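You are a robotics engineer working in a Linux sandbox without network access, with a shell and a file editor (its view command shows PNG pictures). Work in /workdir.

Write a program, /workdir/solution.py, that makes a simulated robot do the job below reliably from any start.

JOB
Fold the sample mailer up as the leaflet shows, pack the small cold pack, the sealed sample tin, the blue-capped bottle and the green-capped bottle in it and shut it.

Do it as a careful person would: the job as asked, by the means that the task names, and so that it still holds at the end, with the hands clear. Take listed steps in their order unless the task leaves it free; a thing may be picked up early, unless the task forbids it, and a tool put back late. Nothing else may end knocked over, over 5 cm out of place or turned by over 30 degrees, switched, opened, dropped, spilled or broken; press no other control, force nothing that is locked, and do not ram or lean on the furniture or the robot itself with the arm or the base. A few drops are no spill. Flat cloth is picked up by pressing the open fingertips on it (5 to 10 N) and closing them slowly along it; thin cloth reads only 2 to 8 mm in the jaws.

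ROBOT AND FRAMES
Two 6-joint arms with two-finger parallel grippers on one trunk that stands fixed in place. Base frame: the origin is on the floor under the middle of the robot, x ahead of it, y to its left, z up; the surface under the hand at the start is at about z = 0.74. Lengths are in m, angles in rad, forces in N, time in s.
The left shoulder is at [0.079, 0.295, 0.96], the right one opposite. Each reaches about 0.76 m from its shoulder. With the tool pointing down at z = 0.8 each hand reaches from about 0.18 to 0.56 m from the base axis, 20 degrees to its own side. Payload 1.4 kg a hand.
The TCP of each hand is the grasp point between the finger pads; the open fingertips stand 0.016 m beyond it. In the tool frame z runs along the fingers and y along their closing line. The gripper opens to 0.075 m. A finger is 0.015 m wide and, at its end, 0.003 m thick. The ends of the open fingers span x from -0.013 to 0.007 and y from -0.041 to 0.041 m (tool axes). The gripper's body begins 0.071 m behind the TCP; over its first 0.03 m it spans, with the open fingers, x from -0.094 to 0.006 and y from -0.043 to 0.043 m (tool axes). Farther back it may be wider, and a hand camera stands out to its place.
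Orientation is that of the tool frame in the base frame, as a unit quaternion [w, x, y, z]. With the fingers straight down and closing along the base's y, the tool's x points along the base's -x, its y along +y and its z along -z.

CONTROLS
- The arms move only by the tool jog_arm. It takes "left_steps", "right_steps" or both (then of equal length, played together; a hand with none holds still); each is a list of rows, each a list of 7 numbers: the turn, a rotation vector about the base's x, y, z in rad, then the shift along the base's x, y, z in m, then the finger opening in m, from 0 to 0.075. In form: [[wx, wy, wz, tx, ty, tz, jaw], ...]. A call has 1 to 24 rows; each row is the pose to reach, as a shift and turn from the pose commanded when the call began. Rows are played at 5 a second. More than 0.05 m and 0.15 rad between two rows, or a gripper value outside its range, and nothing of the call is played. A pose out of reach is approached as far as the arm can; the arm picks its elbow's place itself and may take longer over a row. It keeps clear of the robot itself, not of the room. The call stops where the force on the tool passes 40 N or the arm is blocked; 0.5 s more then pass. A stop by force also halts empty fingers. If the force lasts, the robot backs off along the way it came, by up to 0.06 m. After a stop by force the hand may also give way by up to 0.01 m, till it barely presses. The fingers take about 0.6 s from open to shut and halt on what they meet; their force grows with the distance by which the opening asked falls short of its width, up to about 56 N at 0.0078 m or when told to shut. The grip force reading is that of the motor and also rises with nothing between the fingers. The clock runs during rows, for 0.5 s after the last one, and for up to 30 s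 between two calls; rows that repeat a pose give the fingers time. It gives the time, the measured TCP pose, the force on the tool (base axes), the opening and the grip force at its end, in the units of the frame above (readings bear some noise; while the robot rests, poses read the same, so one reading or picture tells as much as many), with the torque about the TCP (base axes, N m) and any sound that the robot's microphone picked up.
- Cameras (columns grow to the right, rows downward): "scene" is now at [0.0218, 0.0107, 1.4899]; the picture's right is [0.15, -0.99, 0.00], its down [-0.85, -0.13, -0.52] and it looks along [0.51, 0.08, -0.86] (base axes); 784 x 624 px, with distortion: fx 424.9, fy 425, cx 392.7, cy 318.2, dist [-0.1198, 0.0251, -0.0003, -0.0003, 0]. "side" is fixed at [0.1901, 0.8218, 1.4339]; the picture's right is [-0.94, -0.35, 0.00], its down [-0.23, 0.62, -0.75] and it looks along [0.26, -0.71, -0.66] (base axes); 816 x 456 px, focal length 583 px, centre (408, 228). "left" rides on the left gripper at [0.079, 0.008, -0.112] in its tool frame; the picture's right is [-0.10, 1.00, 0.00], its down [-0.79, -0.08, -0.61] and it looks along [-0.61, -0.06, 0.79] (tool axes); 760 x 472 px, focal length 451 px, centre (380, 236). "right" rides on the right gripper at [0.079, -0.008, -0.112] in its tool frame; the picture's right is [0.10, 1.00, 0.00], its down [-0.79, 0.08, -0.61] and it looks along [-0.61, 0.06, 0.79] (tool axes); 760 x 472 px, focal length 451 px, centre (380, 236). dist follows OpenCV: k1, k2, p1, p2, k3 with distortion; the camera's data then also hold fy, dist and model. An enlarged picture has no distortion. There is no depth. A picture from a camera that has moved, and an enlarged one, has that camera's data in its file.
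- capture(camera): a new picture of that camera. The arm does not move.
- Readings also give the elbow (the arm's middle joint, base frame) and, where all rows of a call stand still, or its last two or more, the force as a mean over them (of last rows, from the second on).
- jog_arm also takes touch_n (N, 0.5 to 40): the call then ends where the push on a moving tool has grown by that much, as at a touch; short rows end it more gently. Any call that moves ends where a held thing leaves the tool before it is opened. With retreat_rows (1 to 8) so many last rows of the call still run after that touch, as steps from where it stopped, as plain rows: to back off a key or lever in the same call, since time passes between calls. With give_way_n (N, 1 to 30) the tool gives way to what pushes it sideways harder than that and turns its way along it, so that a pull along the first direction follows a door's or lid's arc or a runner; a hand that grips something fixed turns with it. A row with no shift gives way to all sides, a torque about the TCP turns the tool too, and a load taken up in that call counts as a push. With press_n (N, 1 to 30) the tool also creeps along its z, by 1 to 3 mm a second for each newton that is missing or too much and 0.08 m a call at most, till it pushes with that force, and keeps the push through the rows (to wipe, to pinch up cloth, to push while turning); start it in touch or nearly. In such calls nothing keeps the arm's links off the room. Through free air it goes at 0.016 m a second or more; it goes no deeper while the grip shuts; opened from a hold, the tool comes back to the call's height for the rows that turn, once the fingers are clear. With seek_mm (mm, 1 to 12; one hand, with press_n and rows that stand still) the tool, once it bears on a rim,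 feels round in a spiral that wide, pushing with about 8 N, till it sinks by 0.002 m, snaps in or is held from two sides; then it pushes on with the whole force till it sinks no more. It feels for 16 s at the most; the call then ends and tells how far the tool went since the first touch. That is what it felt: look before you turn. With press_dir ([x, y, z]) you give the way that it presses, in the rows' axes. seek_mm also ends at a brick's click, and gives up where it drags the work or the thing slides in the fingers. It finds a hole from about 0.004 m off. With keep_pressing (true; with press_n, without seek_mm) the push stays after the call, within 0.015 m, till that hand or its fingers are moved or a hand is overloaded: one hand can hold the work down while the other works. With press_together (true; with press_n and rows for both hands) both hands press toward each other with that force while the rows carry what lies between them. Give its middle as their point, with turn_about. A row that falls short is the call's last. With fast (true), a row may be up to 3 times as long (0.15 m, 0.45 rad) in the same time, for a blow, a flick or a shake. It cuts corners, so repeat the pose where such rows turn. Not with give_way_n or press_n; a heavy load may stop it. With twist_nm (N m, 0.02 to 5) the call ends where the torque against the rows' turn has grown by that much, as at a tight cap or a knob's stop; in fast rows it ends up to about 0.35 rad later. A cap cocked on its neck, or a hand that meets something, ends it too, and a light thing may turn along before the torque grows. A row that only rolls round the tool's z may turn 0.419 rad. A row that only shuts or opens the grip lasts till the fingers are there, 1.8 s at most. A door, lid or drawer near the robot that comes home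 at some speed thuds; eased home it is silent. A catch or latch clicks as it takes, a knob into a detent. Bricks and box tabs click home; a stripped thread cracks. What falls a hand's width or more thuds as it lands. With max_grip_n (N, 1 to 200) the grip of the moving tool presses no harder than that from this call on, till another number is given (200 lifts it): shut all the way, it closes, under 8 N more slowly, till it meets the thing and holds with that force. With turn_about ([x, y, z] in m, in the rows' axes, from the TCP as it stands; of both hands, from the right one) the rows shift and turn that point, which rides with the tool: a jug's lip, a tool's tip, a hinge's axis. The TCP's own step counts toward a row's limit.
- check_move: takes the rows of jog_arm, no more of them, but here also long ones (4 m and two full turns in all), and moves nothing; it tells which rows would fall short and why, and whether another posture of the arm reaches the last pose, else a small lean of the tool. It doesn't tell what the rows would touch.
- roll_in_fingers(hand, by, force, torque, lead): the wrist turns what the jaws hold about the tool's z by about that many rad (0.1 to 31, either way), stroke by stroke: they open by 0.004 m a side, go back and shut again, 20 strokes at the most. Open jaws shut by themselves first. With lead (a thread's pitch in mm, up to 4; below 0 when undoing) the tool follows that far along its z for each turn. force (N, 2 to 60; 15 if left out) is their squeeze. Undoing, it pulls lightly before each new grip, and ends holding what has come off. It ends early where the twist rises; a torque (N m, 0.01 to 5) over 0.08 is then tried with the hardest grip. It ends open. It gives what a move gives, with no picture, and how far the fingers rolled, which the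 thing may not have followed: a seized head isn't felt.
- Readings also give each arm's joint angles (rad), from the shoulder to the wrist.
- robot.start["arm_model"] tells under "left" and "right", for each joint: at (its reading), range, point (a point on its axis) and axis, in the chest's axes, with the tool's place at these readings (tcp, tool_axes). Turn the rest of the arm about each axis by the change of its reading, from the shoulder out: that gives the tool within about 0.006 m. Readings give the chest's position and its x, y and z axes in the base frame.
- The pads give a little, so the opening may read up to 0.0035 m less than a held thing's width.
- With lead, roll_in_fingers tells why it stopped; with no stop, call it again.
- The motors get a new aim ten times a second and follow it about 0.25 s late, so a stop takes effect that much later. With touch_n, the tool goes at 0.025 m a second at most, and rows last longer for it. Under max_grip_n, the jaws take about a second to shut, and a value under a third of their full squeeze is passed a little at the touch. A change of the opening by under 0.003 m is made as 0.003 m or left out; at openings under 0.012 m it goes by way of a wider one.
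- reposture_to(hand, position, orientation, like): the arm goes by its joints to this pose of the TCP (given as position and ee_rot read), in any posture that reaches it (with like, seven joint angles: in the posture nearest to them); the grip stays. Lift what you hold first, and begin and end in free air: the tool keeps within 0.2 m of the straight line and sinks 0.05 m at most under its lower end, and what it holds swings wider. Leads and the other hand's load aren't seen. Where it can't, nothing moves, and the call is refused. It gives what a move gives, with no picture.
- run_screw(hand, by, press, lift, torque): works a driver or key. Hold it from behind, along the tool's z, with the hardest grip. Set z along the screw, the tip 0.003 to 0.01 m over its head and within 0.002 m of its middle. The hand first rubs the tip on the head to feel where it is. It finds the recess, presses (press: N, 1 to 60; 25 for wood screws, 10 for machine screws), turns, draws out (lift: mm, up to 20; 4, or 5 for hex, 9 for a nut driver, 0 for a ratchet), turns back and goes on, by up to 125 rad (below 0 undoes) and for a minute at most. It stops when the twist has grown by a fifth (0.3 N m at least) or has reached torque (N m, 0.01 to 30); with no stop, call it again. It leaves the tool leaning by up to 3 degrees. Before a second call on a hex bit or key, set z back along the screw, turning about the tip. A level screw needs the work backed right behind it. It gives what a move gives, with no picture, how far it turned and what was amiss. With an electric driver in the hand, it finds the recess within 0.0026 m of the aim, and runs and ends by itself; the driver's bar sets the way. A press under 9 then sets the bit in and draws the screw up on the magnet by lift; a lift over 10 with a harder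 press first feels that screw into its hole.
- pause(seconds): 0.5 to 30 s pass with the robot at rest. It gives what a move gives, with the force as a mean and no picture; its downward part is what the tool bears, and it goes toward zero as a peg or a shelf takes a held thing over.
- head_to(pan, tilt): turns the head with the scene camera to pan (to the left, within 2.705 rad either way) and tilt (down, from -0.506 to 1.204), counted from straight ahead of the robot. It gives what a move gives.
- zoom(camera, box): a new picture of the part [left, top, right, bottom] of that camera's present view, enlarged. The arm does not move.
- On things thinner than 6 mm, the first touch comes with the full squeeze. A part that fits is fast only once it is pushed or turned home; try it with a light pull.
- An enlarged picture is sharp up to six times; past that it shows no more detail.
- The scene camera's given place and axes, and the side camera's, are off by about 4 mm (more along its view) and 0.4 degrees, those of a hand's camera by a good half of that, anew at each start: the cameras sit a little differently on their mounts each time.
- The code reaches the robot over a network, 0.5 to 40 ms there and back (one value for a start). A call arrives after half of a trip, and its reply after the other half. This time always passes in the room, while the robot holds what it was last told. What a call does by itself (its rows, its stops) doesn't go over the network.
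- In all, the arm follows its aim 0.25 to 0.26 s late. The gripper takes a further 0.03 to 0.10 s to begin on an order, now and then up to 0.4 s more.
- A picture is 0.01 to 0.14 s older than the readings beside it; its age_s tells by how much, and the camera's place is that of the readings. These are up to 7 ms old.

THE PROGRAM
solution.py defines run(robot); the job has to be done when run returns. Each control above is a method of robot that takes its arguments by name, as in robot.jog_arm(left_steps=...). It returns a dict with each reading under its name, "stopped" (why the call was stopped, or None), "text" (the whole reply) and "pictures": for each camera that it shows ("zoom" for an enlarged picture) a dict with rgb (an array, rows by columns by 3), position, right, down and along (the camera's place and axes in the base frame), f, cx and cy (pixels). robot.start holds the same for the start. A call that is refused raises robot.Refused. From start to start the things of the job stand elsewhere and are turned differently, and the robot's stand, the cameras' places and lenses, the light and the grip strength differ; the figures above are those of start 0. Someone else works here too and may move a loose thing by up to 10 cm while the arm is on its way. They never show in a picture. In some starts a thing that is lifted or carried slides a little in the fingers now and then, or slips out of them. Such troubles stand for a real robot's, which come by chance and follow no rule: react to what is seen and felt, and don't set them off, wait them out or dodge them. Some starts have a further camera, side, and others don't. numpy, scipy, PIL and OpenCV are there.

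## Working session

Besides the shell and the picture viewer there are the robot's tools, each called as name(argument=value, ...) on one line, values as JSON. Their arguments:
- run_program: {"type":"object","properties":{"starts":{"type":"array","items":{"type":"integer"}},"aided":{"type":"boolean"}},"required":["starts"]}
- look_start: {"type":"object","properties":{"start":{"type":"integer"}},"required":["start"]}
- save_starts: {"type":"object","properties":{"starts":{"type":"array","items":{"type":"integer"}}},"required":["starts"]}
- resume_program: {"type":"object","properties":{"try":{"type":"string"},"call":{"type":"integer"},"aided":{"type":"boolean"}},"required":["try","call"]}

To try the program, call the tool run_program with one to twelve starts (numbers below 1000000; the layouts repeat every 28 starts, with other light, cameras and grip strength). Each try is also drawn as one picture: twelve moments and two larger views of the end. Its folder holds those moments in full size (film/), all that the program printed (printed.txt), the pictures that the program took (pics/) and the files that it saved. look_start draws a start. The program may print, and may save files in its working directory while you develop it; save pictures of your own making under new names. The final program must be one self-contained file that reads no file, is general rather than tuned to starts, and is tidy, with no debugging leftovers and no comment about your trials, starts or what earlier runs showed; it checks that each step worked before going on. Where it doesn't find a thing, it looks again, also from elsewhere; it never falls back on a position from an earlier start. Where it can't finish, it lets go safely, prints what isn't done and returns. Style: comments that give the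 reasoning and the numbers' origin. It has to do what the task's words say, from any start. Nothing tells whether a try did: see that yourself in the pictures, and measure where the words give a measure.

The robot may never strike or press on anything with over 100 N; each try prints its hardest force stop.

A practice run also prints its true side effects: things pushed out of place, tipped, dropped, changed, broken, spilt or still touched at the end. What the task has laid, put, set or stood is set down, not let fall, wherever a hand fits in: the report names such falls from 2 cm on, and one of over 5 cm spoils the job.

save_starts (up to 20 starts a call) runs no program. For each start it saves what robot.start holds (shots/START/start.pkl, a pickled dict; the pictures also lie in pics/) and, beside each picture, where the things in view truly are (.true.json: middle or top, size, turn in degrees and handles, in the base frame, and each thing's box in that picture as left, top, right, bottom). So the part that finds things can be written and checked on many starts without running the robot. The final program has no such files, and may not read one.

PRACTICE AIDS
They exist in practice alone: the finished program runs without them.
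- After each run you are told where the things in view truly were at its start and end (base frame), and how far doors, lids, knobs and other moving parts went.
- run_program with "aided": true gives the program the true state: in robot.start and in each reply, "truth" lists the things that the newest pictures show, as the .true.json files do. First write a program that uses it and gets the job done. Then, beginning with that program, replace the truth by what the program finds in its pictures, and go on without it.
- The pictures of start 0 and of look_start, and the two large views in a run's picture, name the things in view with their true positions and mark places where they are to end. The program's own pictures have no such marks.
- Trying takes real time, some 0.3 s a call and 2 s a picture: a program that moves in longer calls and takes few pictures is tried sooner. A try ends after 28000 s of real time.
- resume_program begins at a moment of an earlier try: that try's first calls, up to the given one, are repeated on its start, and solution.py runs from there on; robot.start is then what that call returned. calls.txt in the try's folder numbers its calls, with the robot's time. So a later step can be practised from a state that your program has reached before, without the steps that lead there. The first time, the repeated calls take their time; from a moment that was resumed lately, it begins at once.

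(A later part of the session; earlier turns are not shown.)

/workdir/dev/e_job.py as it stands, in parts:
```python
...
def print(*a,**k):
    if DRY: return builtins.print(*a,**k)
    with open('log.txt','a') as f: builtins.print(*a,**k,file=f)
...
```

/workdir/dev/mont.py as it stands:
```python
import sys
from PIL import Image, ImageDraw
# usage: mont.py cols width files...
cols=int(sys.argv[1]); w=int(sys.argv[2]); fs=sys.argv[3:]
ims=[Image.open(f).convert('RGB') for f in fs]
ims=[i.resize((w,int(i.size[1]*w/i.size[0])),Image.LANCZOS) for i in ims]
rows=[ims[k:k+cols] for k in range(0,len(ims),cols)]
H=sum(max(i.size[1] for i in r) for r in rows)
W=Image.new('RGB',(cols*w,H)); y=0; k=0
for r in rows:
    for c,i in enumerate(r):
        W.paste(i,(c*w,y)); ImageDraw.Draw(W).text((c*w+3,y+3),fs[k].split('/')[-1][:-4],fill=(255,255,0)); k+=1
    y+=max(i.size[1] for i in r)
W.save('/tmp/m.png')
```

View /tmp/m_end.png

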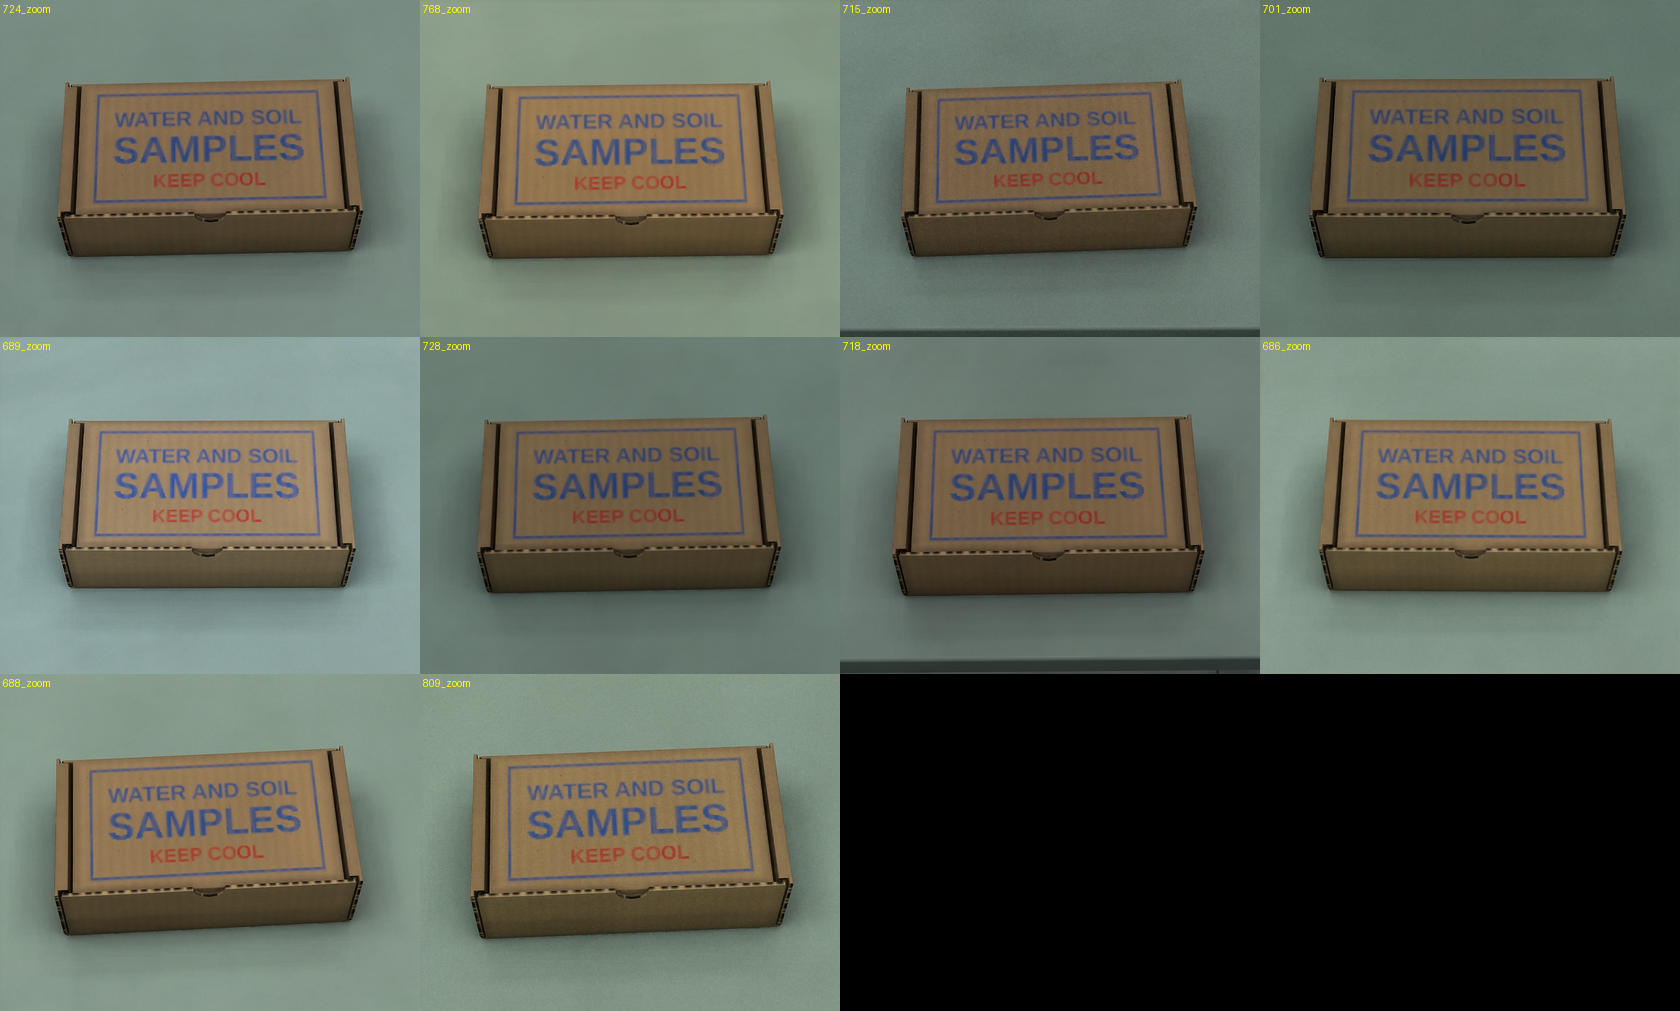

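```bash
cd /workdir; cat runs/080_start18/printed.txt | tail -40; echo; ls runs/080_start18/pics/*.png | tail -30; grep -n -i "force\|stopp" runs/080_start14/calls.txt | head; head -3 runs/080_start14/calls.txt | cut -c1-300
```

```text
The mailer is folded, packed and shut.

runs/080_start18/pics/473_right.png
runs/080_start18/pics/492_zoom.png
runs/080_start18/pics/493_zoom.png
runs/080_start18/pics/494_zoom.png
runs/080_start18/pics/495_zoom.png
runs/080_start18/pics/496_zoom.png
runs/080_start18/pics/499_right.png
runs/080_start18/pics/523_zoom.png
runs/080_start18/pics/524_zoom.png
runs/080_start18/pics/525_zoom.png
runs/080_start18/pics/526_zoom.png
runs/080_start18/pics/527_zoom.png
runs/080_start18/pics/530_left.png
runs/080_start18/pics/557_zoom.png
runs/080_start18/pics/558_zoom.png
runs/080_start18/pics/559_zoom.png
runs/080_start18/pics/560_zoom.png
runs/080_start18/pics/561_zoom.png
runs/080_start18/pics/564_left.png
runs/080_start18/pics/587_zoom.png
runs/080_start18/pics/588_zoom.png
runs/080_start18/pics/593_zoom.png
runs/080_start18/pics/605_zoom.png
runs/080_start18/pics/625_zoom.png
runs/080_start18/pics/632_zoom.png
runs/080_start18/pics/654_zoom.png
runs/080_start18/pics/657_zoom.png
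runs/080_start18/pics/658_zoom.png
runs/080_start18/pics/688_zoom.png
runs/080_start18/pics/689_zoom.png
1 2.0 s jog_arm
2 3.1 s head_to
3 3.1 s capture
```

View /tmp/m_film.png

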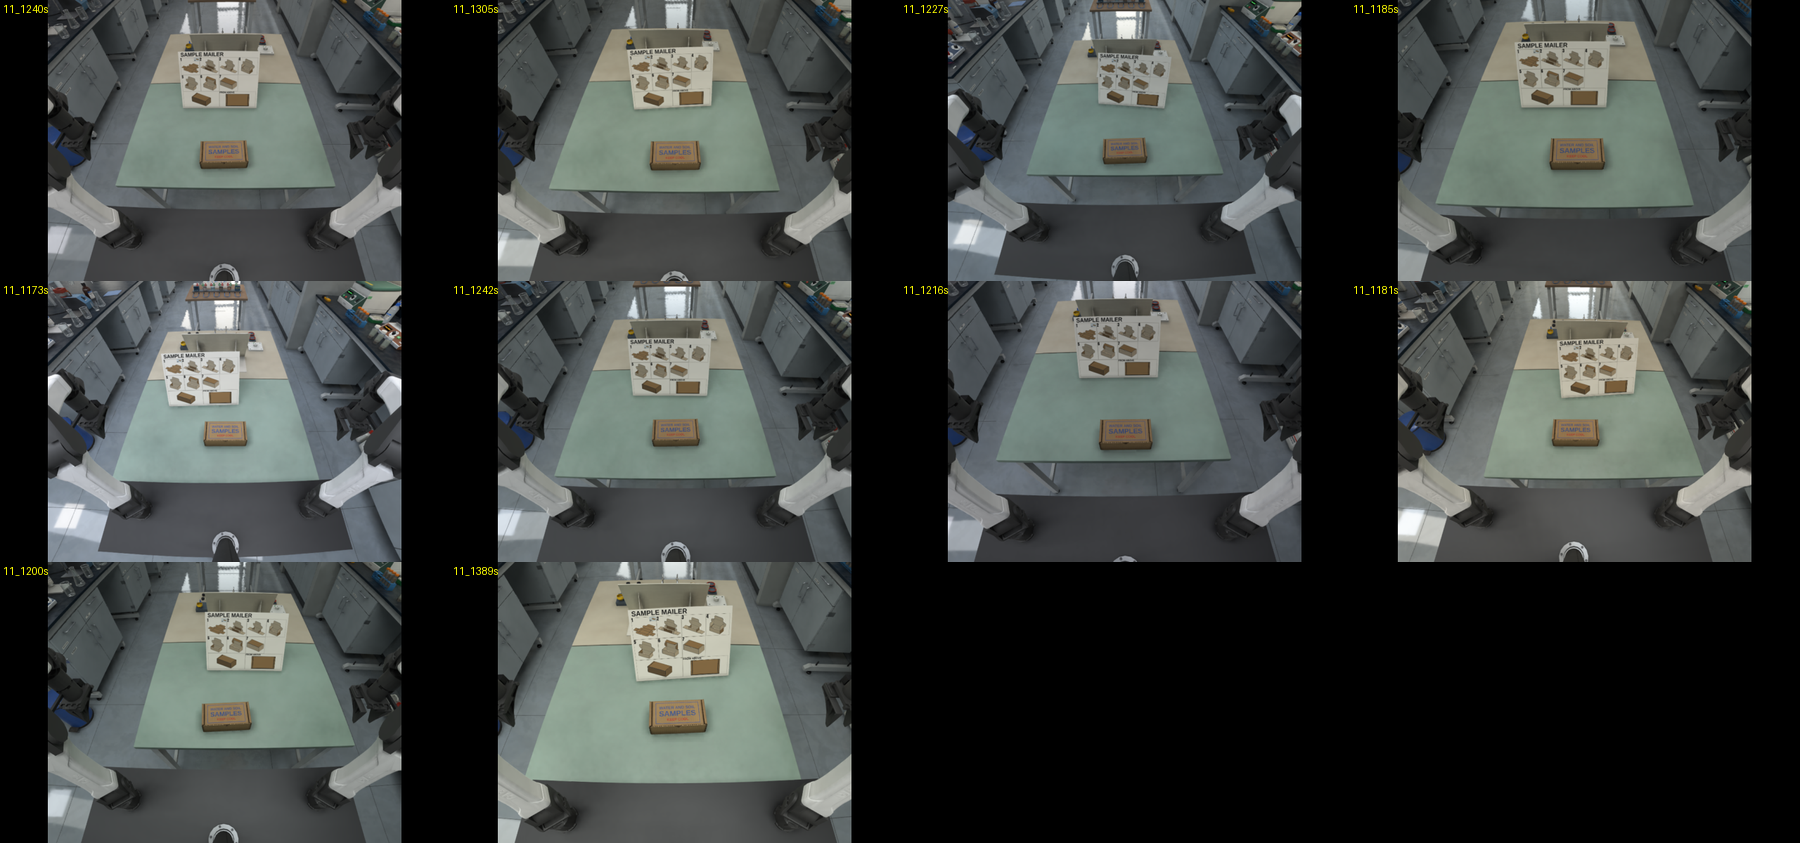

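```bash
cd /workdir; fs=""; for s in 14 15 16 17 18 19 20 21 22 23; do 
python3 - <<EOF >> /tmp/lst_$$.txt
import glob,re
fs=sorted(glob.glob('runs/080_start$s/pics/*.png'),key=lambda f:int(f.split('/')[-1].split('_')[0]))
k=max(i for i,f in enumerate(fs) if f.endswith(('left.png','right.png')))
print(fs[k+2])
EOF
done; cat /tmp/lst_$$.txt; python3 dev/mont.py 4 440 $(cat /tmp/lst_$$.txt); rm /tmp/lst_$$.txt
```

```text
runs/080_start14/pics/625_zoom.png
runs/080_start15/pics/660_zoom.png
runs/080_start16/pics/616_zoom.png
runs/080_start17/pics/599_zoom.png
runs/080_start18/pics/588_zoom.png
runs/080_start19/pics/628_zoom.png
runs/080_start20/pics/615_zoom.png
runs/080_start21/pics/586_zoom.png
runs/080_start22/pics/594_zoom.png
runs/080_start23/pics/708_zoom.png
```

View /tmp/m.png

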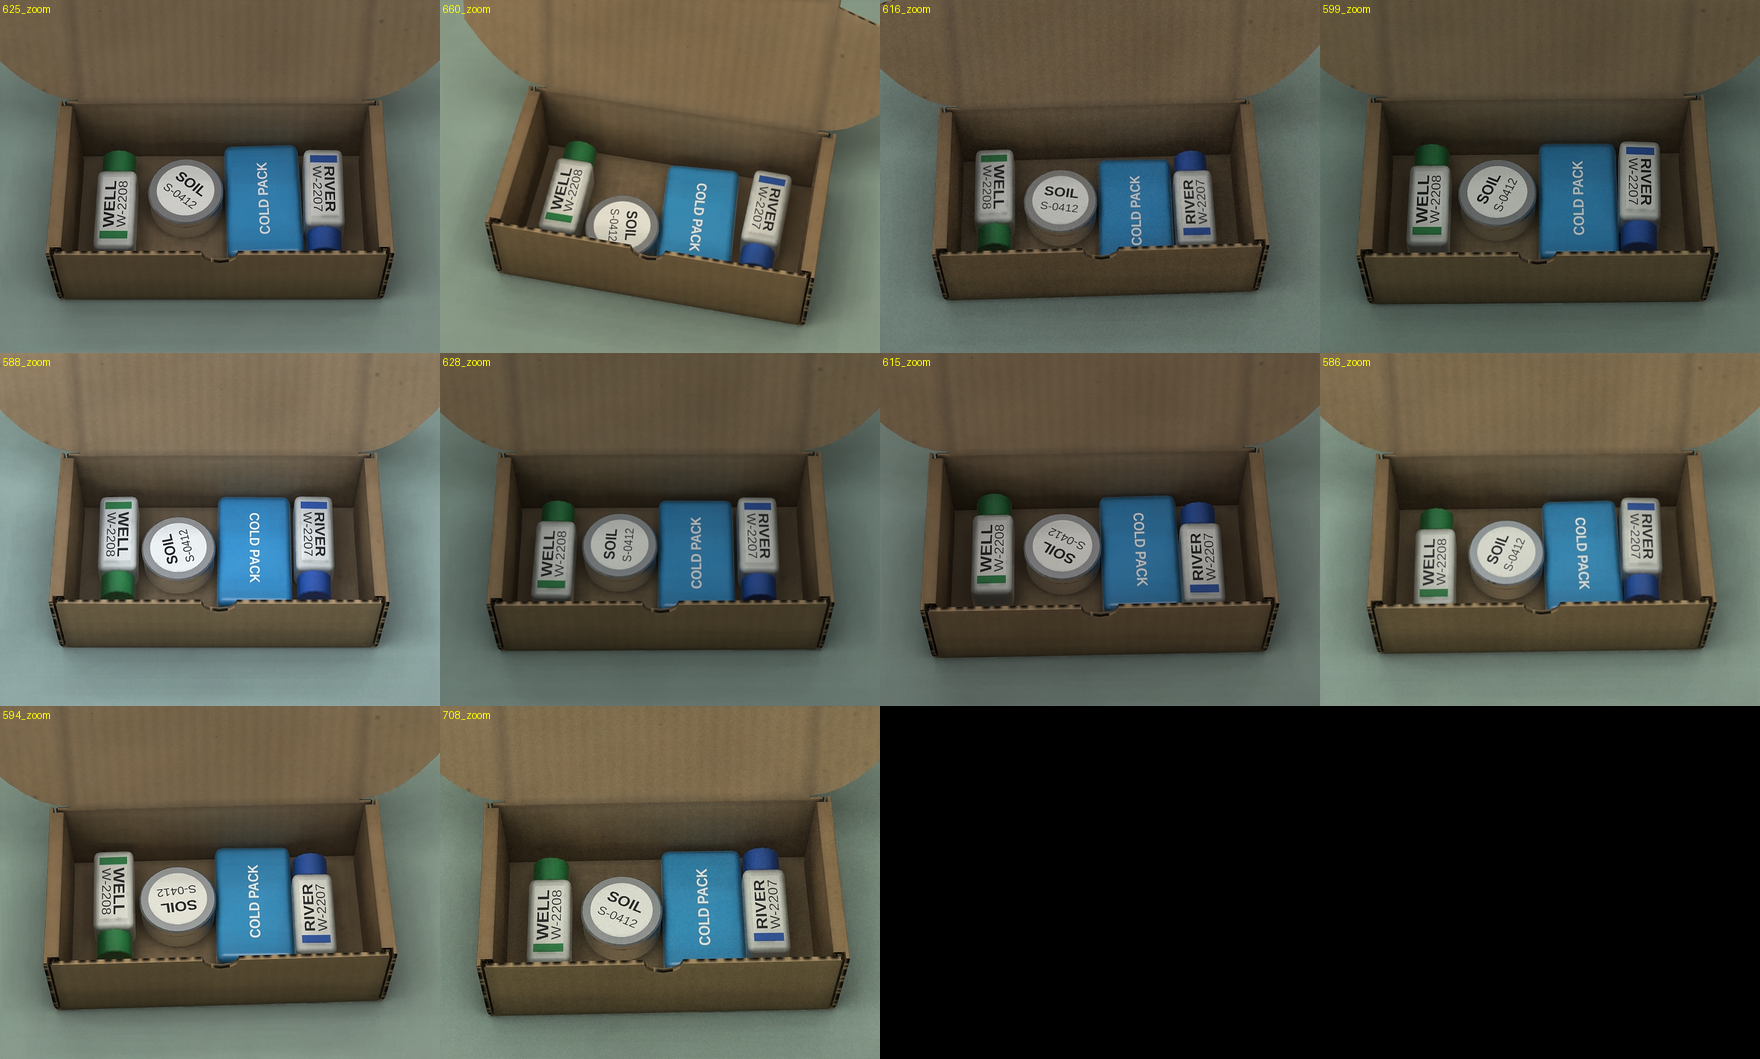

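```bash
cd /workdir; python3 - <<'EOF' > /tmp/l.txt
import glob
fs=sorted(glob.glob('runs/080_start15/pics/*.png'),key=lambda f:int(f.split('/')[-1].split('_')[0]))
fs=[f for f in fs if 520<=int(f.split('/')[-1].split('_')[0])<=700]
print(' '.join(fs))
EOF
wc -w /tmp/l.txt; python3 dev/mont.py 7 260 $(cat /tmp/l.txt); for s in 14 15 23; do awk '{print $4}' runs/080_start$s/calls.txt | sort | uniq -c | tr '\n' ' '; echo; awk 'NF>4' runs/080_start$s/calls.txt | head; done
```

```text
31 /tmp/l.txt
     25 capture       1 head_to     528 jog_arm      36 pause       6 reposture_to      72 zoom 
     24 capture       1 head_to     570 jog_arm      35 pause       6 reposture_to      75 zoom 
     23 capture       1 head_to     599 jog_arm      34 pause      10 reposture_to      82 zoom 
```

View /tmp/m.png

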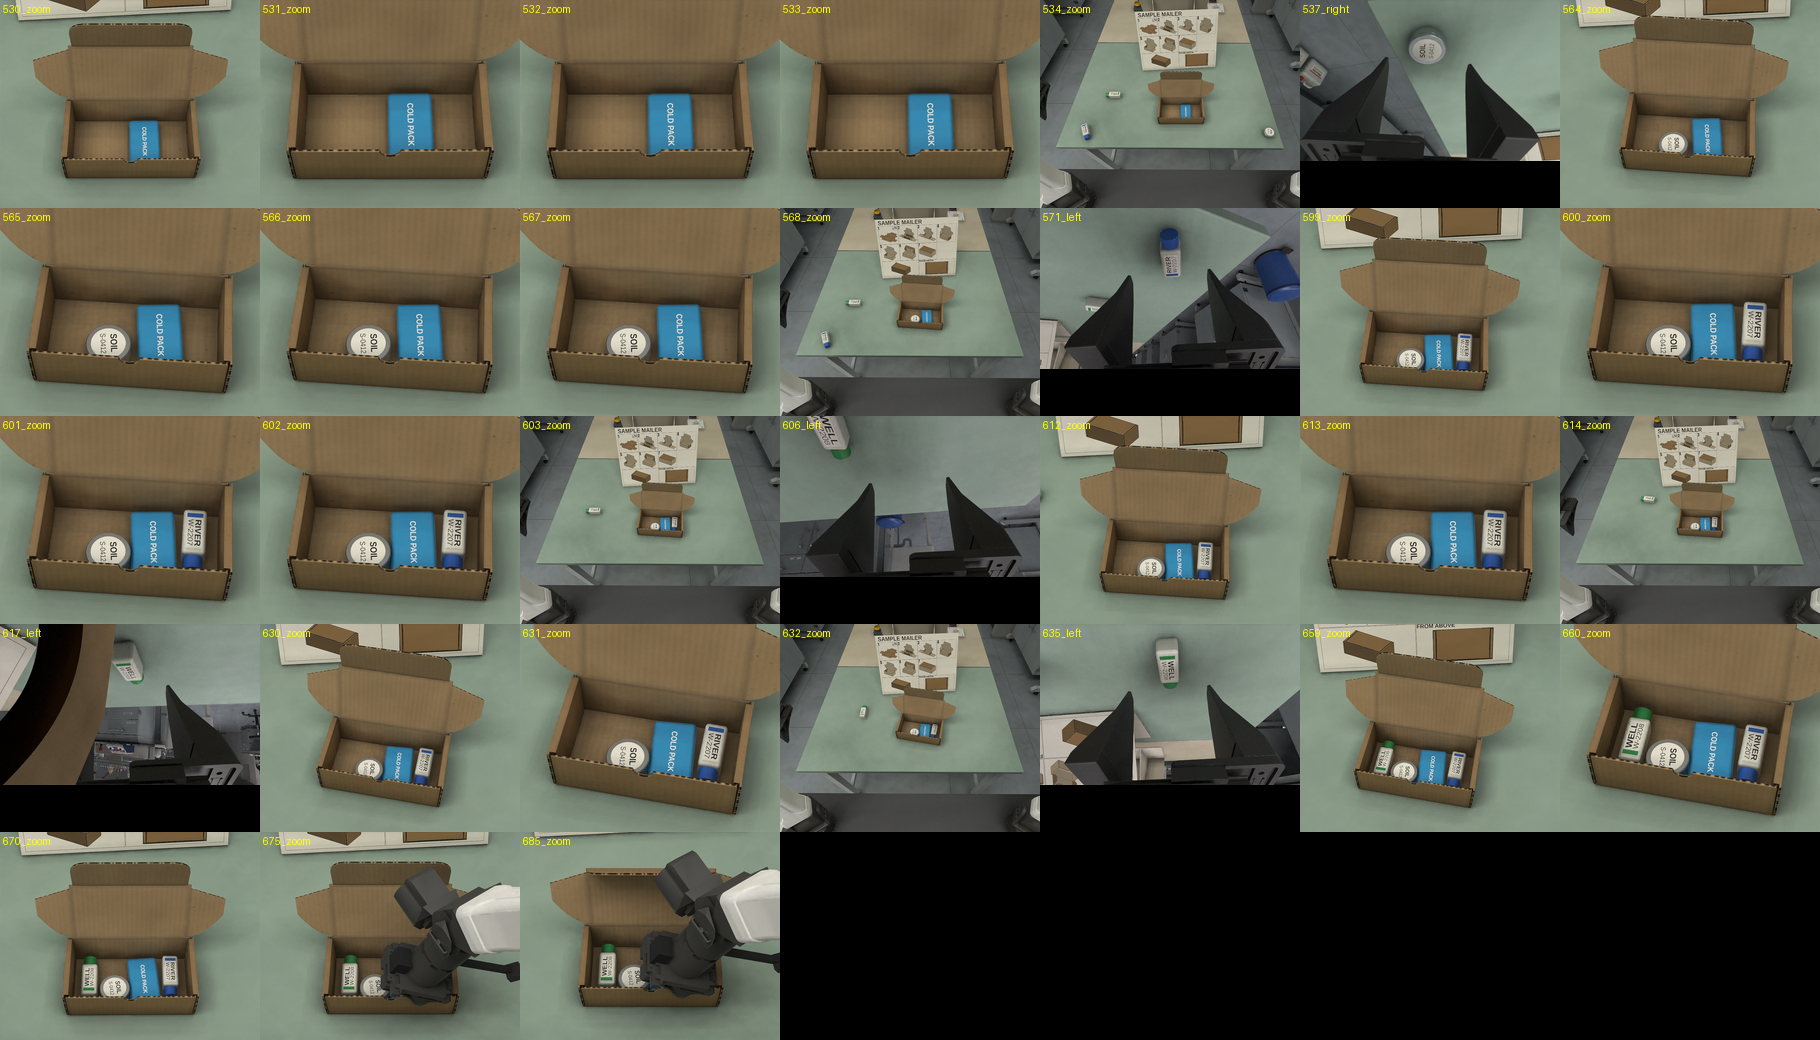

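run_program(starts=[24,25,26,27,300,301,302,303,304,305,306,307])

```text
start 24: the program ran to its end; ended at 1138 s after 596 calls; force stops 1, the hardest at 40 N; side effects: none; picture: runs/081_start24/film.png
truly, at the start (base frame, m): sample mailer middle [0.347, -0.057, 0.741], turned -66.0 degrees; small cold pack middle [0.559, -0.291, 0.749], turned -164.0 degrees; sample mailer inside top [0.351, -0.056, 0.743], turned -66.0 degrees; sealed sample tin middle [0.398, -0.446, 0.751], turned -22.0 degrees; blue-capped bottle middle [0.371, 0.261, 0.753], turned -82.0 degrees; green-capped bottle middle [0.524, 0.183, 0.753], turned 93.0 degrees; sample mailer left outer wall middle [0.293, 0.067, 0.741], turned to -0.0 degrees (shut 90.0, open 0.0); sample mailer left back ear middle [0.375, 0.09, 0.741], turned to 0.0 degrees (shut 90.0, open 0.0); sample mailer left wall top middle [0.278, 0.1, 0.741], turned to 0.0 degrees (shut 90.0, open 0.0); sample mailer right inner wall middle [0.43, -0.247, 0.741], turned to 0.0 degrees (shut 90.0, open 0.0); sample mailer right wall top middle [0.415, -0.215, 0.741], turned to 0.0 degrees (shut 90.0, open 0.0); sample mailer left inner wall middle [0.264, 0.132, 0.741], turned to 0.0 degrees (shut 90.0, open 0.0); sample mailer right front ear middle [0.318, -0.205, 0.741], turned to -0.0 degrees (shut 90.0, open 0.0); sample mailer right outer wall middle [0.401, -0.182, 0.741], turned to -0.0 degrees (shut 90.0, open 0.0); sample mailer left front ear middle [0.219, 0.022, 0.741], turned to -0.0 degrees (shut 90.0, open 0.0); sample mailer left lid wing middle [0.458, 0.117, 0.741], turned to 0.0 degrees (shut 90.0, open 0.0)
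truly, at the end (base frame, m): sample mailer middle [0.41, 0.003, 0.741], turned -88.0 degrees; small cold pack middle [0.576, -0.29, 0.749], turned -179.0 degrees; sample mailer inside top [0.414, 0.004, 0.743], turned -88.0 degrees; sealed sample tin middle [0.398, -0.446, 0.751], turned -22.0 degrees; blue-capped bottle middle [0.572, 0.264, 0.753], turned -3.0 degrees; green-capped bottle middle [0.572, 0.359, 0.753], turned -174.0 degrees; sample mailer right inner wall middle [0.417, -0.152, 0.791], turned to 56.9 degrees (shut 90.0, open 0.0); sample mailer right wall top middle [0.417, -0.165, 0.759], turned to 46.9 degrees (shut 90.0, open 0.0); sample mailer left lid wing middle [0.475, 0.122, 0.856], turned to 0.3 degrees (shut 90.0, open 0.0); sample mailer left wall top middle [0.406, 0.104, 0.807], turned to 89.6 degrees (shut 90.0, open 0.0); sample mailer right outer wall middle [0.416, -0.132, 0.749], turned to 13.3 degrees (shut 90.0, open 0.0); sample mailer right lid wing middle [0.485, -0.109, 0.856], turned to -0.7 degrees (shut 90.0, open 0.0); sample mailer left front ear middle [0.375, 0.102, 0.773], turned to 89.5 degrees (shut 90.0, open 0.0); sample mailer right front ear middle [0.383, -0.102, 0.773], turned to 80.2 degrees (shut 90.0, open 0.0); sample mailer left outer wall middle [0.405, 0.107, 0.774], turned to 89.6 degrees (shut 90.0, open 0.0); sample mailer left inner wall middle [0.406, 0.1, 0.775], turned to 89.7 degrees (shut 90.0, open 0.0)
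truly, parts that move: sample mailer left outer wall turns from 90 (shut) to 0 (open) degrees: -0 at the start, -0.1 to 90.4 on the way, 89.6 at the end; sample mailer left back ear turns from 90 (shut) to 0 (open) degrees: 0 at the start, -71.8 to 148.3 on the way, 89.5 at the end; sample mailer left wall top turns from 90 (shut) to 0 (open) degrees: 0 at the start, -0.1 to 99.3 on the way, 89.6 at the end; sample mailer right inner wall turns from 90 (shut) to 0 (open) degrees: 0 at the start, -0.1 to 109 on the way, 56.9 at the end; sample mailer right wall top turns from 90 (shut) to 0 (open) degrees: 0 at the start, 0 to 99.4 on the way, 46.9 at the end; sample mailer left inner wall turns from 90 (shut) to 0 (open) degrees: 0 at the start, 0 to 108.7 on the way, 89.7 at the end; sample mailer right front ear turns from 90 (shut) to 0 (open) degrees: -0 at the start, -74.3 to 145 on the way, 80.2 at the end; sample mailer right outer wall turns from 90 (shut) to 0 (open) degrees: -0 at the start, -0 to 90.4 on the way, 13.3 at the end
Stopped, because the right side wall does not lock. Not done: lock the side walls; pack the cold pack; pack the sample tin; pack the blue-capped bottle; pack the green-capped bottle; bend the flap; bend the left wing; bend the right wing; shut the lid.

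start 25: the program ran to its end; ended at 1243 s after 672 calls; force stops 0; side effects: none; picture: runs/081_start25/film.png
truly, at the start (base frame, m): sample mailer middle [0.353, 0.024, 0.741], turned -80.0 degrees; small cold pack middle [0.408, -0.313, 0.749], turned 69.0 degrees; sample mailer inside top [0.357, 0.024, 0.743], turned -80.0 degrees; sealed sample tin middle [0.285, -0.193, 0.751], turned 90.0 degrees; blue-capped bottle middle [0.419, 0.274, 0.753], turned 69.0 degrees; green-capped bottle middle [0.557, 0.339, 0.753], turned 155.0 degrees; sample mailer right inner wall middle [0.389, -0.18, 0.741], turned to 0.0 degrees (shut 90.0, open 0.0); sample mailer right wall top middle [0.383, -0.145, 0.741], turned to 0.0 degrees (shut 90.0, open 0.0); sample mailer right outer wall middle [0.377, -0.11, 0.741], turned to -0.0 degrees (shut 90.0, open 0.0); sample mailer right front ear middle [0.291, -0.113, 0.741], turned to -0.0 degrees (shut 90.0, open 0.0); sample mailer right back ear middle [0.458, -0.083, 0.741], turned to 0.0 degrees (shut 90.0, open 0.0); sample mailer left outer wall middle [0.329, 0.158, 0.741], turned to -0.0 degrees (shut 90.0, open 0.0); sample mailer left wall top middle [0.323, 0.193, 0.741], turned to 0.0 degrees (shut 90.0, open 0.0); sample mailer left front ear middle [0.247, 0.131, 0.741], turned to -0.0 degrees (shut 90.0, open 0.0); sample mailer left inner wall middle [0.316, 0.228, 0.741], turned to 0.0 degrees (shut 90.0, open 0.0); sample mailer left back ear middle [0.415, 0.161, 0.741], turned to 0.0 degrees (shut 90.0, open 0.0)
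truly, at the end (base frame, m): sample mailer middle [0.453, 0.0, 0.741], turned -92.0 degrees; small cold pack middle [0.459, -0.027, 0.752], turned 0.0 degrees; sample mailer inside top [0.457, 0.0, 0.743], turned -92.0 degrees; sealed sample tin middle [0.445, 0.028, 0.754], turned 65.0 degrees; blue-capped bottle middle [0.455, -0.068, 0.756], turned -3.0 degrees; green-capped bottle middle [0.461, 0.069, 0.756], turned 177.0 degrees; sample mailer right wall top middle [0.45, -0.1, 0.807], turned to 89.9 degrees (shut 90.0, open 0.0); sample mailer right front ear middle [0.419, -0.099, 0.773], turned to 89.5 degrees (shut 90.0, open 0.0); sample mailer left wall top middle [0.457, 0.1, 0.806], turned to 90.5 degrees (shut 90.0, open 0.0); sample mailer right outer wall middle [0.449, -0.103, 0.774], turned to 89.6 degrees (shut 90.0, open 0.0); sample mailer left front ear middle [0.426, 0.101, 0.773], turned to 89.5 degrees (shut 90.0, open 0.0)
truly, parts that move: sample mailer right inner wall turns from 90 (shut) to 0 (open) degrees: 0 at the start, -0.1 to 107.5 on the way, 89.5 at the end; sample mailer right wall top turns from 90 (shut) to 0 (open) degrees: 0 at the start, 0 to 99.5 on the way, 89.9 at the end; sample mailer right outer wall turns from 90 (shut) to 0 (open) degrees: -0 at the start, -0 to 90.4 on the way, 89.6 at the end; sample mailer right front ear turns from 90 (shut) to 0 (open) degrees: -0 at the start, -74.9 to 143.5 on the way, 89.5 at the end; sample mailer right back ear turns from 90 (shut) to 0 (open) degrees: 0 at the start, -74.1 to 145.9 on the way, 89.5 at the end; sample mailer left outer wall turns from 90 (shut) to 0 (open) degrees: -0 at the start, -0.1 to 90.4 on the way, 89.6 at the end; sample mailer left wall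 top turns from 90 (shut) to 0 (open) degrees: 0 at the start, 0 to 99.3 on the way, 90.5 at the end; sample mailer left front ear turns from 90 (shut) to 0 (open) degrees: -0 at the start, -74.9 to 144.5 on the way, 89.5 at the end
The mailer is folded, packed and shut.

start 26: the program ran to its end; ended at 1206 s after 645 calls; force stops 0; side effects: none; picture: runs/081_start26/film.png
truly, at the start (base frame, m): sample mailer middle [0.474, 0.066, 0.741], turned -68.0 degrees; small cold pack middle [0.528, -0.297, 0.749], turned -101.0 degrees; sample mailer inside top [0.477, 0.067, 0.743], turned -68.0 degrees; sealed sample tin middle [0.479, -0.167, 0.751], turned -170.0 degrees; blue-capped bottle middle [0.536, 0.375, 0.753], turned -171.0 degrees; green-capped bottle middle [0.444, 0.385, 0.753], turned 87.0 degrees; sample mailer right front ear middle [0.441, -0.081, 0.741], turned to -0.0 degrees (shut 90.0, open 0.0); sample mailer left front ear middle [0.349, 0.149, 0.741], turned to -0.0 degrees (shut 90.0, open 0.0); sample mailer front wall middle [0.394, 0.034, 0.741], turned to 0.0 degrees (shut 90.0, open 0.0); sample mailer left wall top middle [0.41, 0.225, 0.741], turned to 0.0 degrees (shut 90.0, open 0.0); sample mailer left outer wall middle [0.423, 0.192, 0.741], turned to -0.0 degrees (shut 90.0, open 0.0); sample mailer left inner wall middle [0.397, 0.258, 0.741], turned to 0.0 degrees (shut 90.0, open 0.0); sample mailer right outer wall middle [0.524, -0.061, 0.741], turned to -0.0 degrees (shut 90.0, open 0.0); sample mailer right wall top middle [0.537, -0.094, 0.741], turned to 0.0 degrees (shut 90.0, open 0.0); sample mailer right inner wall middle [0.55, -0.127, 0.741], turned to 0.0 degrees (shut 90.0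, open 0.0); sample mailer left back ear middle [0.507, 0.212, 0.741], turned to 0.0 degrees (shut 90.0, open 0.0)
truly, at the end (base frame, m): sample mailer middle [0.438, -0.005, 0.741], turned -88.0 degrees; small cold pack middle [0.446, -0.031, 0.752], turned 179.0 degrees; sample mailer inside top [0.442, -0.005, 0.743], turned -88.0 degrees; sealed sample tin middle [0.449, 0.02, 0.754], turned 171.0 degrees; blue-capped bottle middle [0.454, -0.07, 0.756], turned 179.0 degrees; green-capped bottle middle [0.44, 0.064, 0.756], turned 2.0 degrees; sample mailer left wall top middle [0.434, 0.095, 0.807], turned to 89.8 degrees (shut 90.0, open 0.0); sample mailer right wall top middle [0.442, -0.105, 0.807], turned to 89.8 degrees (shut 90.0, open 0.0); sample mailer right front ear middle [0.411, -0.106, 0.773], turned to 89.5 degrees (shut 90.0, open 0.0); sample mailer left front ear middle [0.404, 0.094, 0.773], turned to 89.5 degrees (shut 90.0, open 0.0); sample mailer left outer wall middle [0.434, 0.098, 0.774], turned to 89.6 degrees (shut 90.0, open 0.0); sample mailer right outer wall middle [0.442, -0.109, 0.774], turned to 89.6 degrees (shut 90.0, open 0.0)
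truly, parts that move: sample mailer right front ear turns from 90 (shut) to 0 (open) degrees: -0 at the start, -74.6 to 146.8 on the way, 89.5 at the end; sample mailer left front ear turns from 90 (shut) to 0 (open) degrees: -0 at the start, -74.6 to 143.4 on the way, 89.5 at the end; sample mailer front wall turns from 90 (shut) to 0 (open) degrees: 0 at the start, 0 to 160 on the way, 89.4 at the end; sample mailer left wall top turns from 90 (shut) to 0 (open) degrees: 0 at the start, -0.1 to 99.2 on the way, 89.8 at the end; sample mailer left outer wall turns from 90 (shut) to 0 (open) degrees: -0 at the start, -0.6 to 90.4 on the way, 89.6 at the end; sample mailer left inner wall turns from 90 (shut) to 0 (open) degrees: 0 at the start, -0.1 to 108.3 on the way, 89.5 at the end; sample mailer right outer wall turns from 90 (shut) to 0 (open) degrees: -0 at the start, -0 to 90.4 on the way, 89.6 at the end; sample mailer right wall top turns from 90 (shut) to 0 (open) degrees: 0 at the start, 0 to 99.4 on the way, 89.8 at the end
The mailer is folded, packed and shut.

start 27: the program ran to its end; ended at 1259 s after 663 calls; force stops 0; side effects: none; picture: runs/081_start27/film.png
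truly, at the start (base frame, m): sample mailer middle [0.387, 0.093, 0.741], turned -110.0 degrees; small cold pack middle [0.476, -0.283, 0.749], turned -136.0 degrees; sample mailer inside top [0.391, 0.091, 0.743], turned -110.0 degrees; sealed sample tin middle [0.516, -0.162, 0.751], turned -83.0 degrees; blue-capped bottle middle [0.299, 0.391, 0.753], turned -121.0 degrees; green-capped bottle middle [0.304, 0.295, 0.753], turned -117.0 degrees; sample mailer right inner wall middle [0.316, -0.102, 0.741], turned to 0.0 degrees (shut 90.0, open 0.0); sample mailer right wall top middle [0.328, -0.069, 0.741], turned to 0.0 degrees (shut 90.0, open 0.0); sample mailer right outer wall middle [0.341, -0.035, 0.741], turned to -0.0 degrees (shut 90.0, open 0.0); sample mailer right back ear middle [0.425, -0.053, 0.741], turned to 0.0 degrees (shut 90.0, open 0.0); sample mailer right front ear middle [0.265, 0.005, 0.741], turned to -0.0 degrees (shut 90.0, open 0.0); sample mailer left front ear middle [0.349, 0.238, 0.741], turned to -0.0 degrees (shut 90.0, open 0.0); sample mailer front wall middle [0.306, 0.122, 0.741], turned to 0.0 degrees (shut 90.0, open 0.0); sample mailer left outer wall middle [0.433, 0.221, 0.741], turned to -0.0 degrees (shut 90.0, open 0.0); sample mailer right lid wing middle [0.509, -0.075, 0.741], turned to 0.0 degrees (shut 90.0, open 0.0); sample mailer left wall top middle [0.445, 0.254, 0.741], turned to 0.0 degrees (shut 90.0, open 0.0)
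truly, at the end (base frame, m): sample mailer middle [0.425, -0.006, 0.741], turned -88.0 degrees; small cold pack middle [0.434, -0.029, 0.752], turned 179.0 degrees; sample mailer inside top [0.429, -0.006, 0.743], turned -88.0 degrees; sealed sample tin middle [0.435, 0.021, 0.754], turned -103.0 degrees; blue-capped bottle middle [0.434, -0.068, 0.756], turned 178.0 degrees; green-capped bottle middle [0.434, 0.067, 0.756], turned -178.0 degrees; sample mailer right wall top middle [0.428, -0.106, 0.807], turned to 90.3 degrees (shut 90.0, open 0.0); sample mailer right front ear middle [0.398, -0.107, 0.773], turned to 89.5 degrees (shut 90.0, open 0.0); sample mailer left wall top middle [0.421, 0.094, 0.806], turned to 90.7 degrees (shut 90.0, open 0.0); sample mailer right outer wall middle [0.428, -0.109, 0.774], turned to 89.6 degrees (shut 90.0, open 0.0); sample mailer left front ear middle [0.391, 0.093, 0.773], turned to 89.5 degrees (shut 90.0, open 0.0); sample mailer right inner wall middle [0.428, -0.102, 0.775], turned to 89.1 degrees (shut 90.0, open 0.0); sample mailer left outer wall middle [0.421, 0.098, 0.774], turned to 89.6 degrees (shut 90.0, open 0.0); sample mailer right lid wing middle [0.429, -0.098, 0.78], turned to 89.5 degrees (shut 90.0, open 0.0)
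truly, parts that move: sample mailer right inner wall turns from 90 (shut) to 0 (open) degrees: 0 at the start, -0.1 to 111 on the way, 89.1 at the end; sample mailer right wall top turns from 90 (shut) to 0 (open) degrees: 0 at the start, 0 to 99.4 on the way, 90.3 at the end; sample mailer right outer wall turns from 90 (shut) to 0 (open) degrees: -0 at the start, -0 to 90.4 on the way, 89.6 at the end; sample mailer right back ear turns from 90 (shut) to 0 (open) degrees: 0 at the start, -70.1 to 146.7 on the way, 89.5 at the end; sample mailer right front ear turns from 90 (shut) to 0 (open) degrees: -0 at the start, -75.9 to 147.1 on the way, 89.5 at the end; sample mailer left front ear turns from 90 (shut) to 0 (open) degrees: -0 at the start, -75.9 to 141.3 on the way, 89.5 at the end; sample mailer front wall turns from 90 (shut) to 0 (open) degrees: 0 at the start, 0 to 160.4 on the way, 89.4 at the end; sample mailer left outer wall turns from 90 (shut) to 0 (open) degrees: -0 at the start, -0.2 to 90.4 on the way, 89.6 at the end
The mailer is folded, packed and shut.

start 300: the program ran to its end; ended at 1202 s after 657 calls; force stops 0; side effects: none; picture: runs/081_start300/film.png
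truly, at the start (base frame, m): sample mailer middle [0.455, 0.021, 0.741], turned -63.0 degrees; small cold pack middle [0.65, -0.297, 0.749], turned 163.0 degrees; sample mailer inside top [0.458, 0.023, 0.743], turned -63.0 degrees; sealed sample tin middle [0.474, -0.266, 0.751], turned 67.0 degrees; blue-capped bottle middle [0.438, 0.311, 0.753], turned -48.0 degrees; green-capped bottle middle [0.644, 0.295, 0.753], turned 48.0 degrees; sample mailer front wall middle [0.378, -0.018, 0.741], turned to 0.0 degrees (shut 90.0, open 0.0); sample mailer right front ear middle [0.436, -0.128, 0.741], turned to -0.0 degrees (shut 90.0, open 0.0); sample mailer left front ear middle [0.322, 0.092, 0.741], turned to -0.0 degrees (shut 90.0, open 0.0); sample mailer left wall top middle [0.376, 0.174, 0.741], turned to 0.0 degrees (shut 90.0, open 0.0); sample mailer left outer wall middle [0.392, 0.142, 0.741], turned to -0.0 degrees (shut 90.0, open 0.0); sample mailer left inner wall middle [0.36, 0.205, 0.741], turned to 0.0 degrees (shut 90.0, open 0.0); sample mailer right outer wall middle [0.517, -0.1, 0.741], turned to -0.0 degrees (shut 90.0, open 0.0); sample mailer right wall top middle [0.534, -0.131, 0.741], turned to 0.0 degrees (shut 90.0, open 0.0); sample mailer left back ear middle [0.474, 0.17, 0.741], turned to 0.0 degrees (shut 90.0, open 0.0); sample mailer right inner wall middle [0.55, -0.163, 0.741], turned to 0.0 degrees (shut 90.0, open 0.0)
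truly, at the end (base frame, m): sample mailer middle [0.441, 0.0, 0.741], turned -90.0 degrees; small cold pack middle [0.45, -0.026, 0.752], turned -180.0 degrees; sample mailer inside top [0.445, 0.0, 0.743], turned -90.0 degrees; sealed sample tin middle [0.454, 0.025, 0.754], turned 63.0 degrees; blue-capped bottle middle [0.448, -0.068, 0.756], turned 0.0 degrees; green-capped bottle middle [0.445, 0.072, 0.756], turned 0.0 degrees; sample mailer right wall top middle [0.441, -0.1, 0.806], turned to 90.4 degrees (shut 90.0, open 0.0); sample mailer left wall top middle [0.44, 0.101, 0.807], turned to 89.6 degrees (shut 90.0, open 0.0); sample mailer right front ear middle [0.411, -0.1, 0.773], turned to 89.5 degrees (shut 90.0, open 0.0); sample mailer left front ear middle [0.409, 0.1, 0.773], turned to 89.5 degrees (shut 90.0, open 0.0); sample mailer right outer wall middle [0.441, -0.103, 0.774], turned to 89.6 degrees (shut 90.0, open 0.0); sample mailer left outer wall middle [0.44, 0.104, 0.774], turned to 89.6 degrees (shut 90.0, open 0.0)
truly, parts that move: sample mailer front wall turns from 90 (shut) to 0 (open) degrees: 0 at the start, 0 to 159.8 on the way, 89.3 at the end; sample mailer right front ear turns from 90 (shut) to 0 (open) degrees: -0 at the start, -73.9 to 145.6 on the way, 89.5 at the end; sample mailer left front ear turns from 90 (shut) to 0 (open) degrees: -0 at the start, -73.9 to 143.8 on the way, 89.5 at the end; sample mailer left wall top turns from 90 (shut) to 0 (open) degrees: 0 at the start, 0 to 99.3 on the way, 89.6 at the end; sample mailer left outer wall turns from 90 (shut) to 0 (open) degrees: -0 at the start, -0.5 to 90.4 on the way, 89.6 at the end; sample mailer left inner wall turns from 90 (shut) to 0 (open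) degrees: 0 at the start, 0 to 109.4 on the way, 89.7 at the end; sample mailer right outer wall turns from 90 (shut) to 0 (open) degrees: -0 at the start, -0 to 90.4 on the way, 89.6 at the end; sample mailer right wall top turns from 90 (shut) to 0 (open) degrees: 0 at the start, 0 to 99.5 on the way, 90.4 at the end
The mailer is folded, packed and shut.

start 301: the program ran to its end; ended at 1332 s after 648 calls; force stops 0; side effects: green-capped bottle was let fall 2 cm into its place; picture: runs/081_start301/film.png
truly, at the start (base frame, m): sample mailer middle [0.395, -0.074, 0.741], turned -94.0 degrees; small cold pack middle [0.509, -0.423, 0.749], turned -117.0 degrees; sample mailer inside top [0.399, -0.074, 0.743], turned -94.0 degrees; sealed sample tin middle [0.357, -0.401, 0.751], turned -38.0 degrees; blue-capped bottle middle [0.371, 0.256, 0.753], turned 127.0 degrees; green-capped bottle middle [0.465, 0.243, 0.753], turned -45.0 degrees; sample mailer left front ear middle [0.32, 0.056, 0.741], turned to -0.0 degrees (shut 90.0, open 0.0); sample mailer left outer wall middle [0.406, 0.062, 0.741], turned to -0.0 degrees (shut 90.0, open 0.0); sample mailer left wall top middle [0.408, 0.098, 0.741], turned to 0.0 degrees (shut 90.0, open 0.0); sample mailer left inner wall middle [0.411, 0.133, 0.741], turned to 0.0 degrees (shut 90.0, open 0.0); sample mailer front wall middle [0.309, -0.067, 0.741], turned to 0.0 degrees (shut 90.0, open 0.0); sample mailer right front ear middle [0.301, -0.191, 0.741], turned to -0.0 degrees (shut 90.0, open 0.0); sample mailer right outer wall middle [0.385, -0.209, 0.741], turned to -0.0 degrees (shut 90.0, open 0.0); sample mailer right wall top middle [0.382, -0.245, 0.741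], turned to 0.0 degrees (shut 90.0, open 0.0); sample mailer left back ear middle [0.489, 0.043, 0.741], turned to 0.0 degrees (shut 90.0, open 0.0); sample mailer right inner wall middle [0.38, -0.28, 0.741], turned to 0.0 degrees (shut 90.0, open 0.0)
truly, at the end (base frame, m): sample mailer middle [0.431, 0.011, 0.741], turned -88.0 degrees; small cold pack middle [0.44, -0.018, 0.752], turned -179.0 degrees; sample mailer inside top [0.435, 0.011, 0.743], turned -88.0 degrees; sealed sample tin middle [0.437, 0.032, 0.754], turned -26.0 degrees; blue-capped bottle middle [0.443, -0.057, 0.756], turned -179.0 degrees; green-capped bottle middle [0.416, 0.076, 0.756], turned 7.0 degrees; sample mailer left wall top middle [0.428, 0.111, 0.807], turned to 89.9 degrees (shut 90.0, open 0.0); sample mailer left front ear middle [0.398, 0.11, 0.773], turned to 89.5 degrees (shut 90.0, open 0.0); sample mailer right wall top middle [0.434, -0.089, 0.807], turned to 90.0 degrees (shut 90.0, open 0.0); sample mailer left outer wall middle [0.428, 0.115, 0.774], turned to 89.6 degrees (shut 90.0, open 0.0); sample mailer left lid wing middle [0.428, 0.104, 0.794], turned to 88.8 degrees (shut 90.0, open 0.0); sample mailer right front ear middle [0.403, -0.09, 0.773], turned to 89.5 degrees (shut 90.0, open 0.0); sample mailer left inner wall middle [0.428, 0.108, 0.775], turned to 89.4 degrees (shut 90.0, open 0.0)
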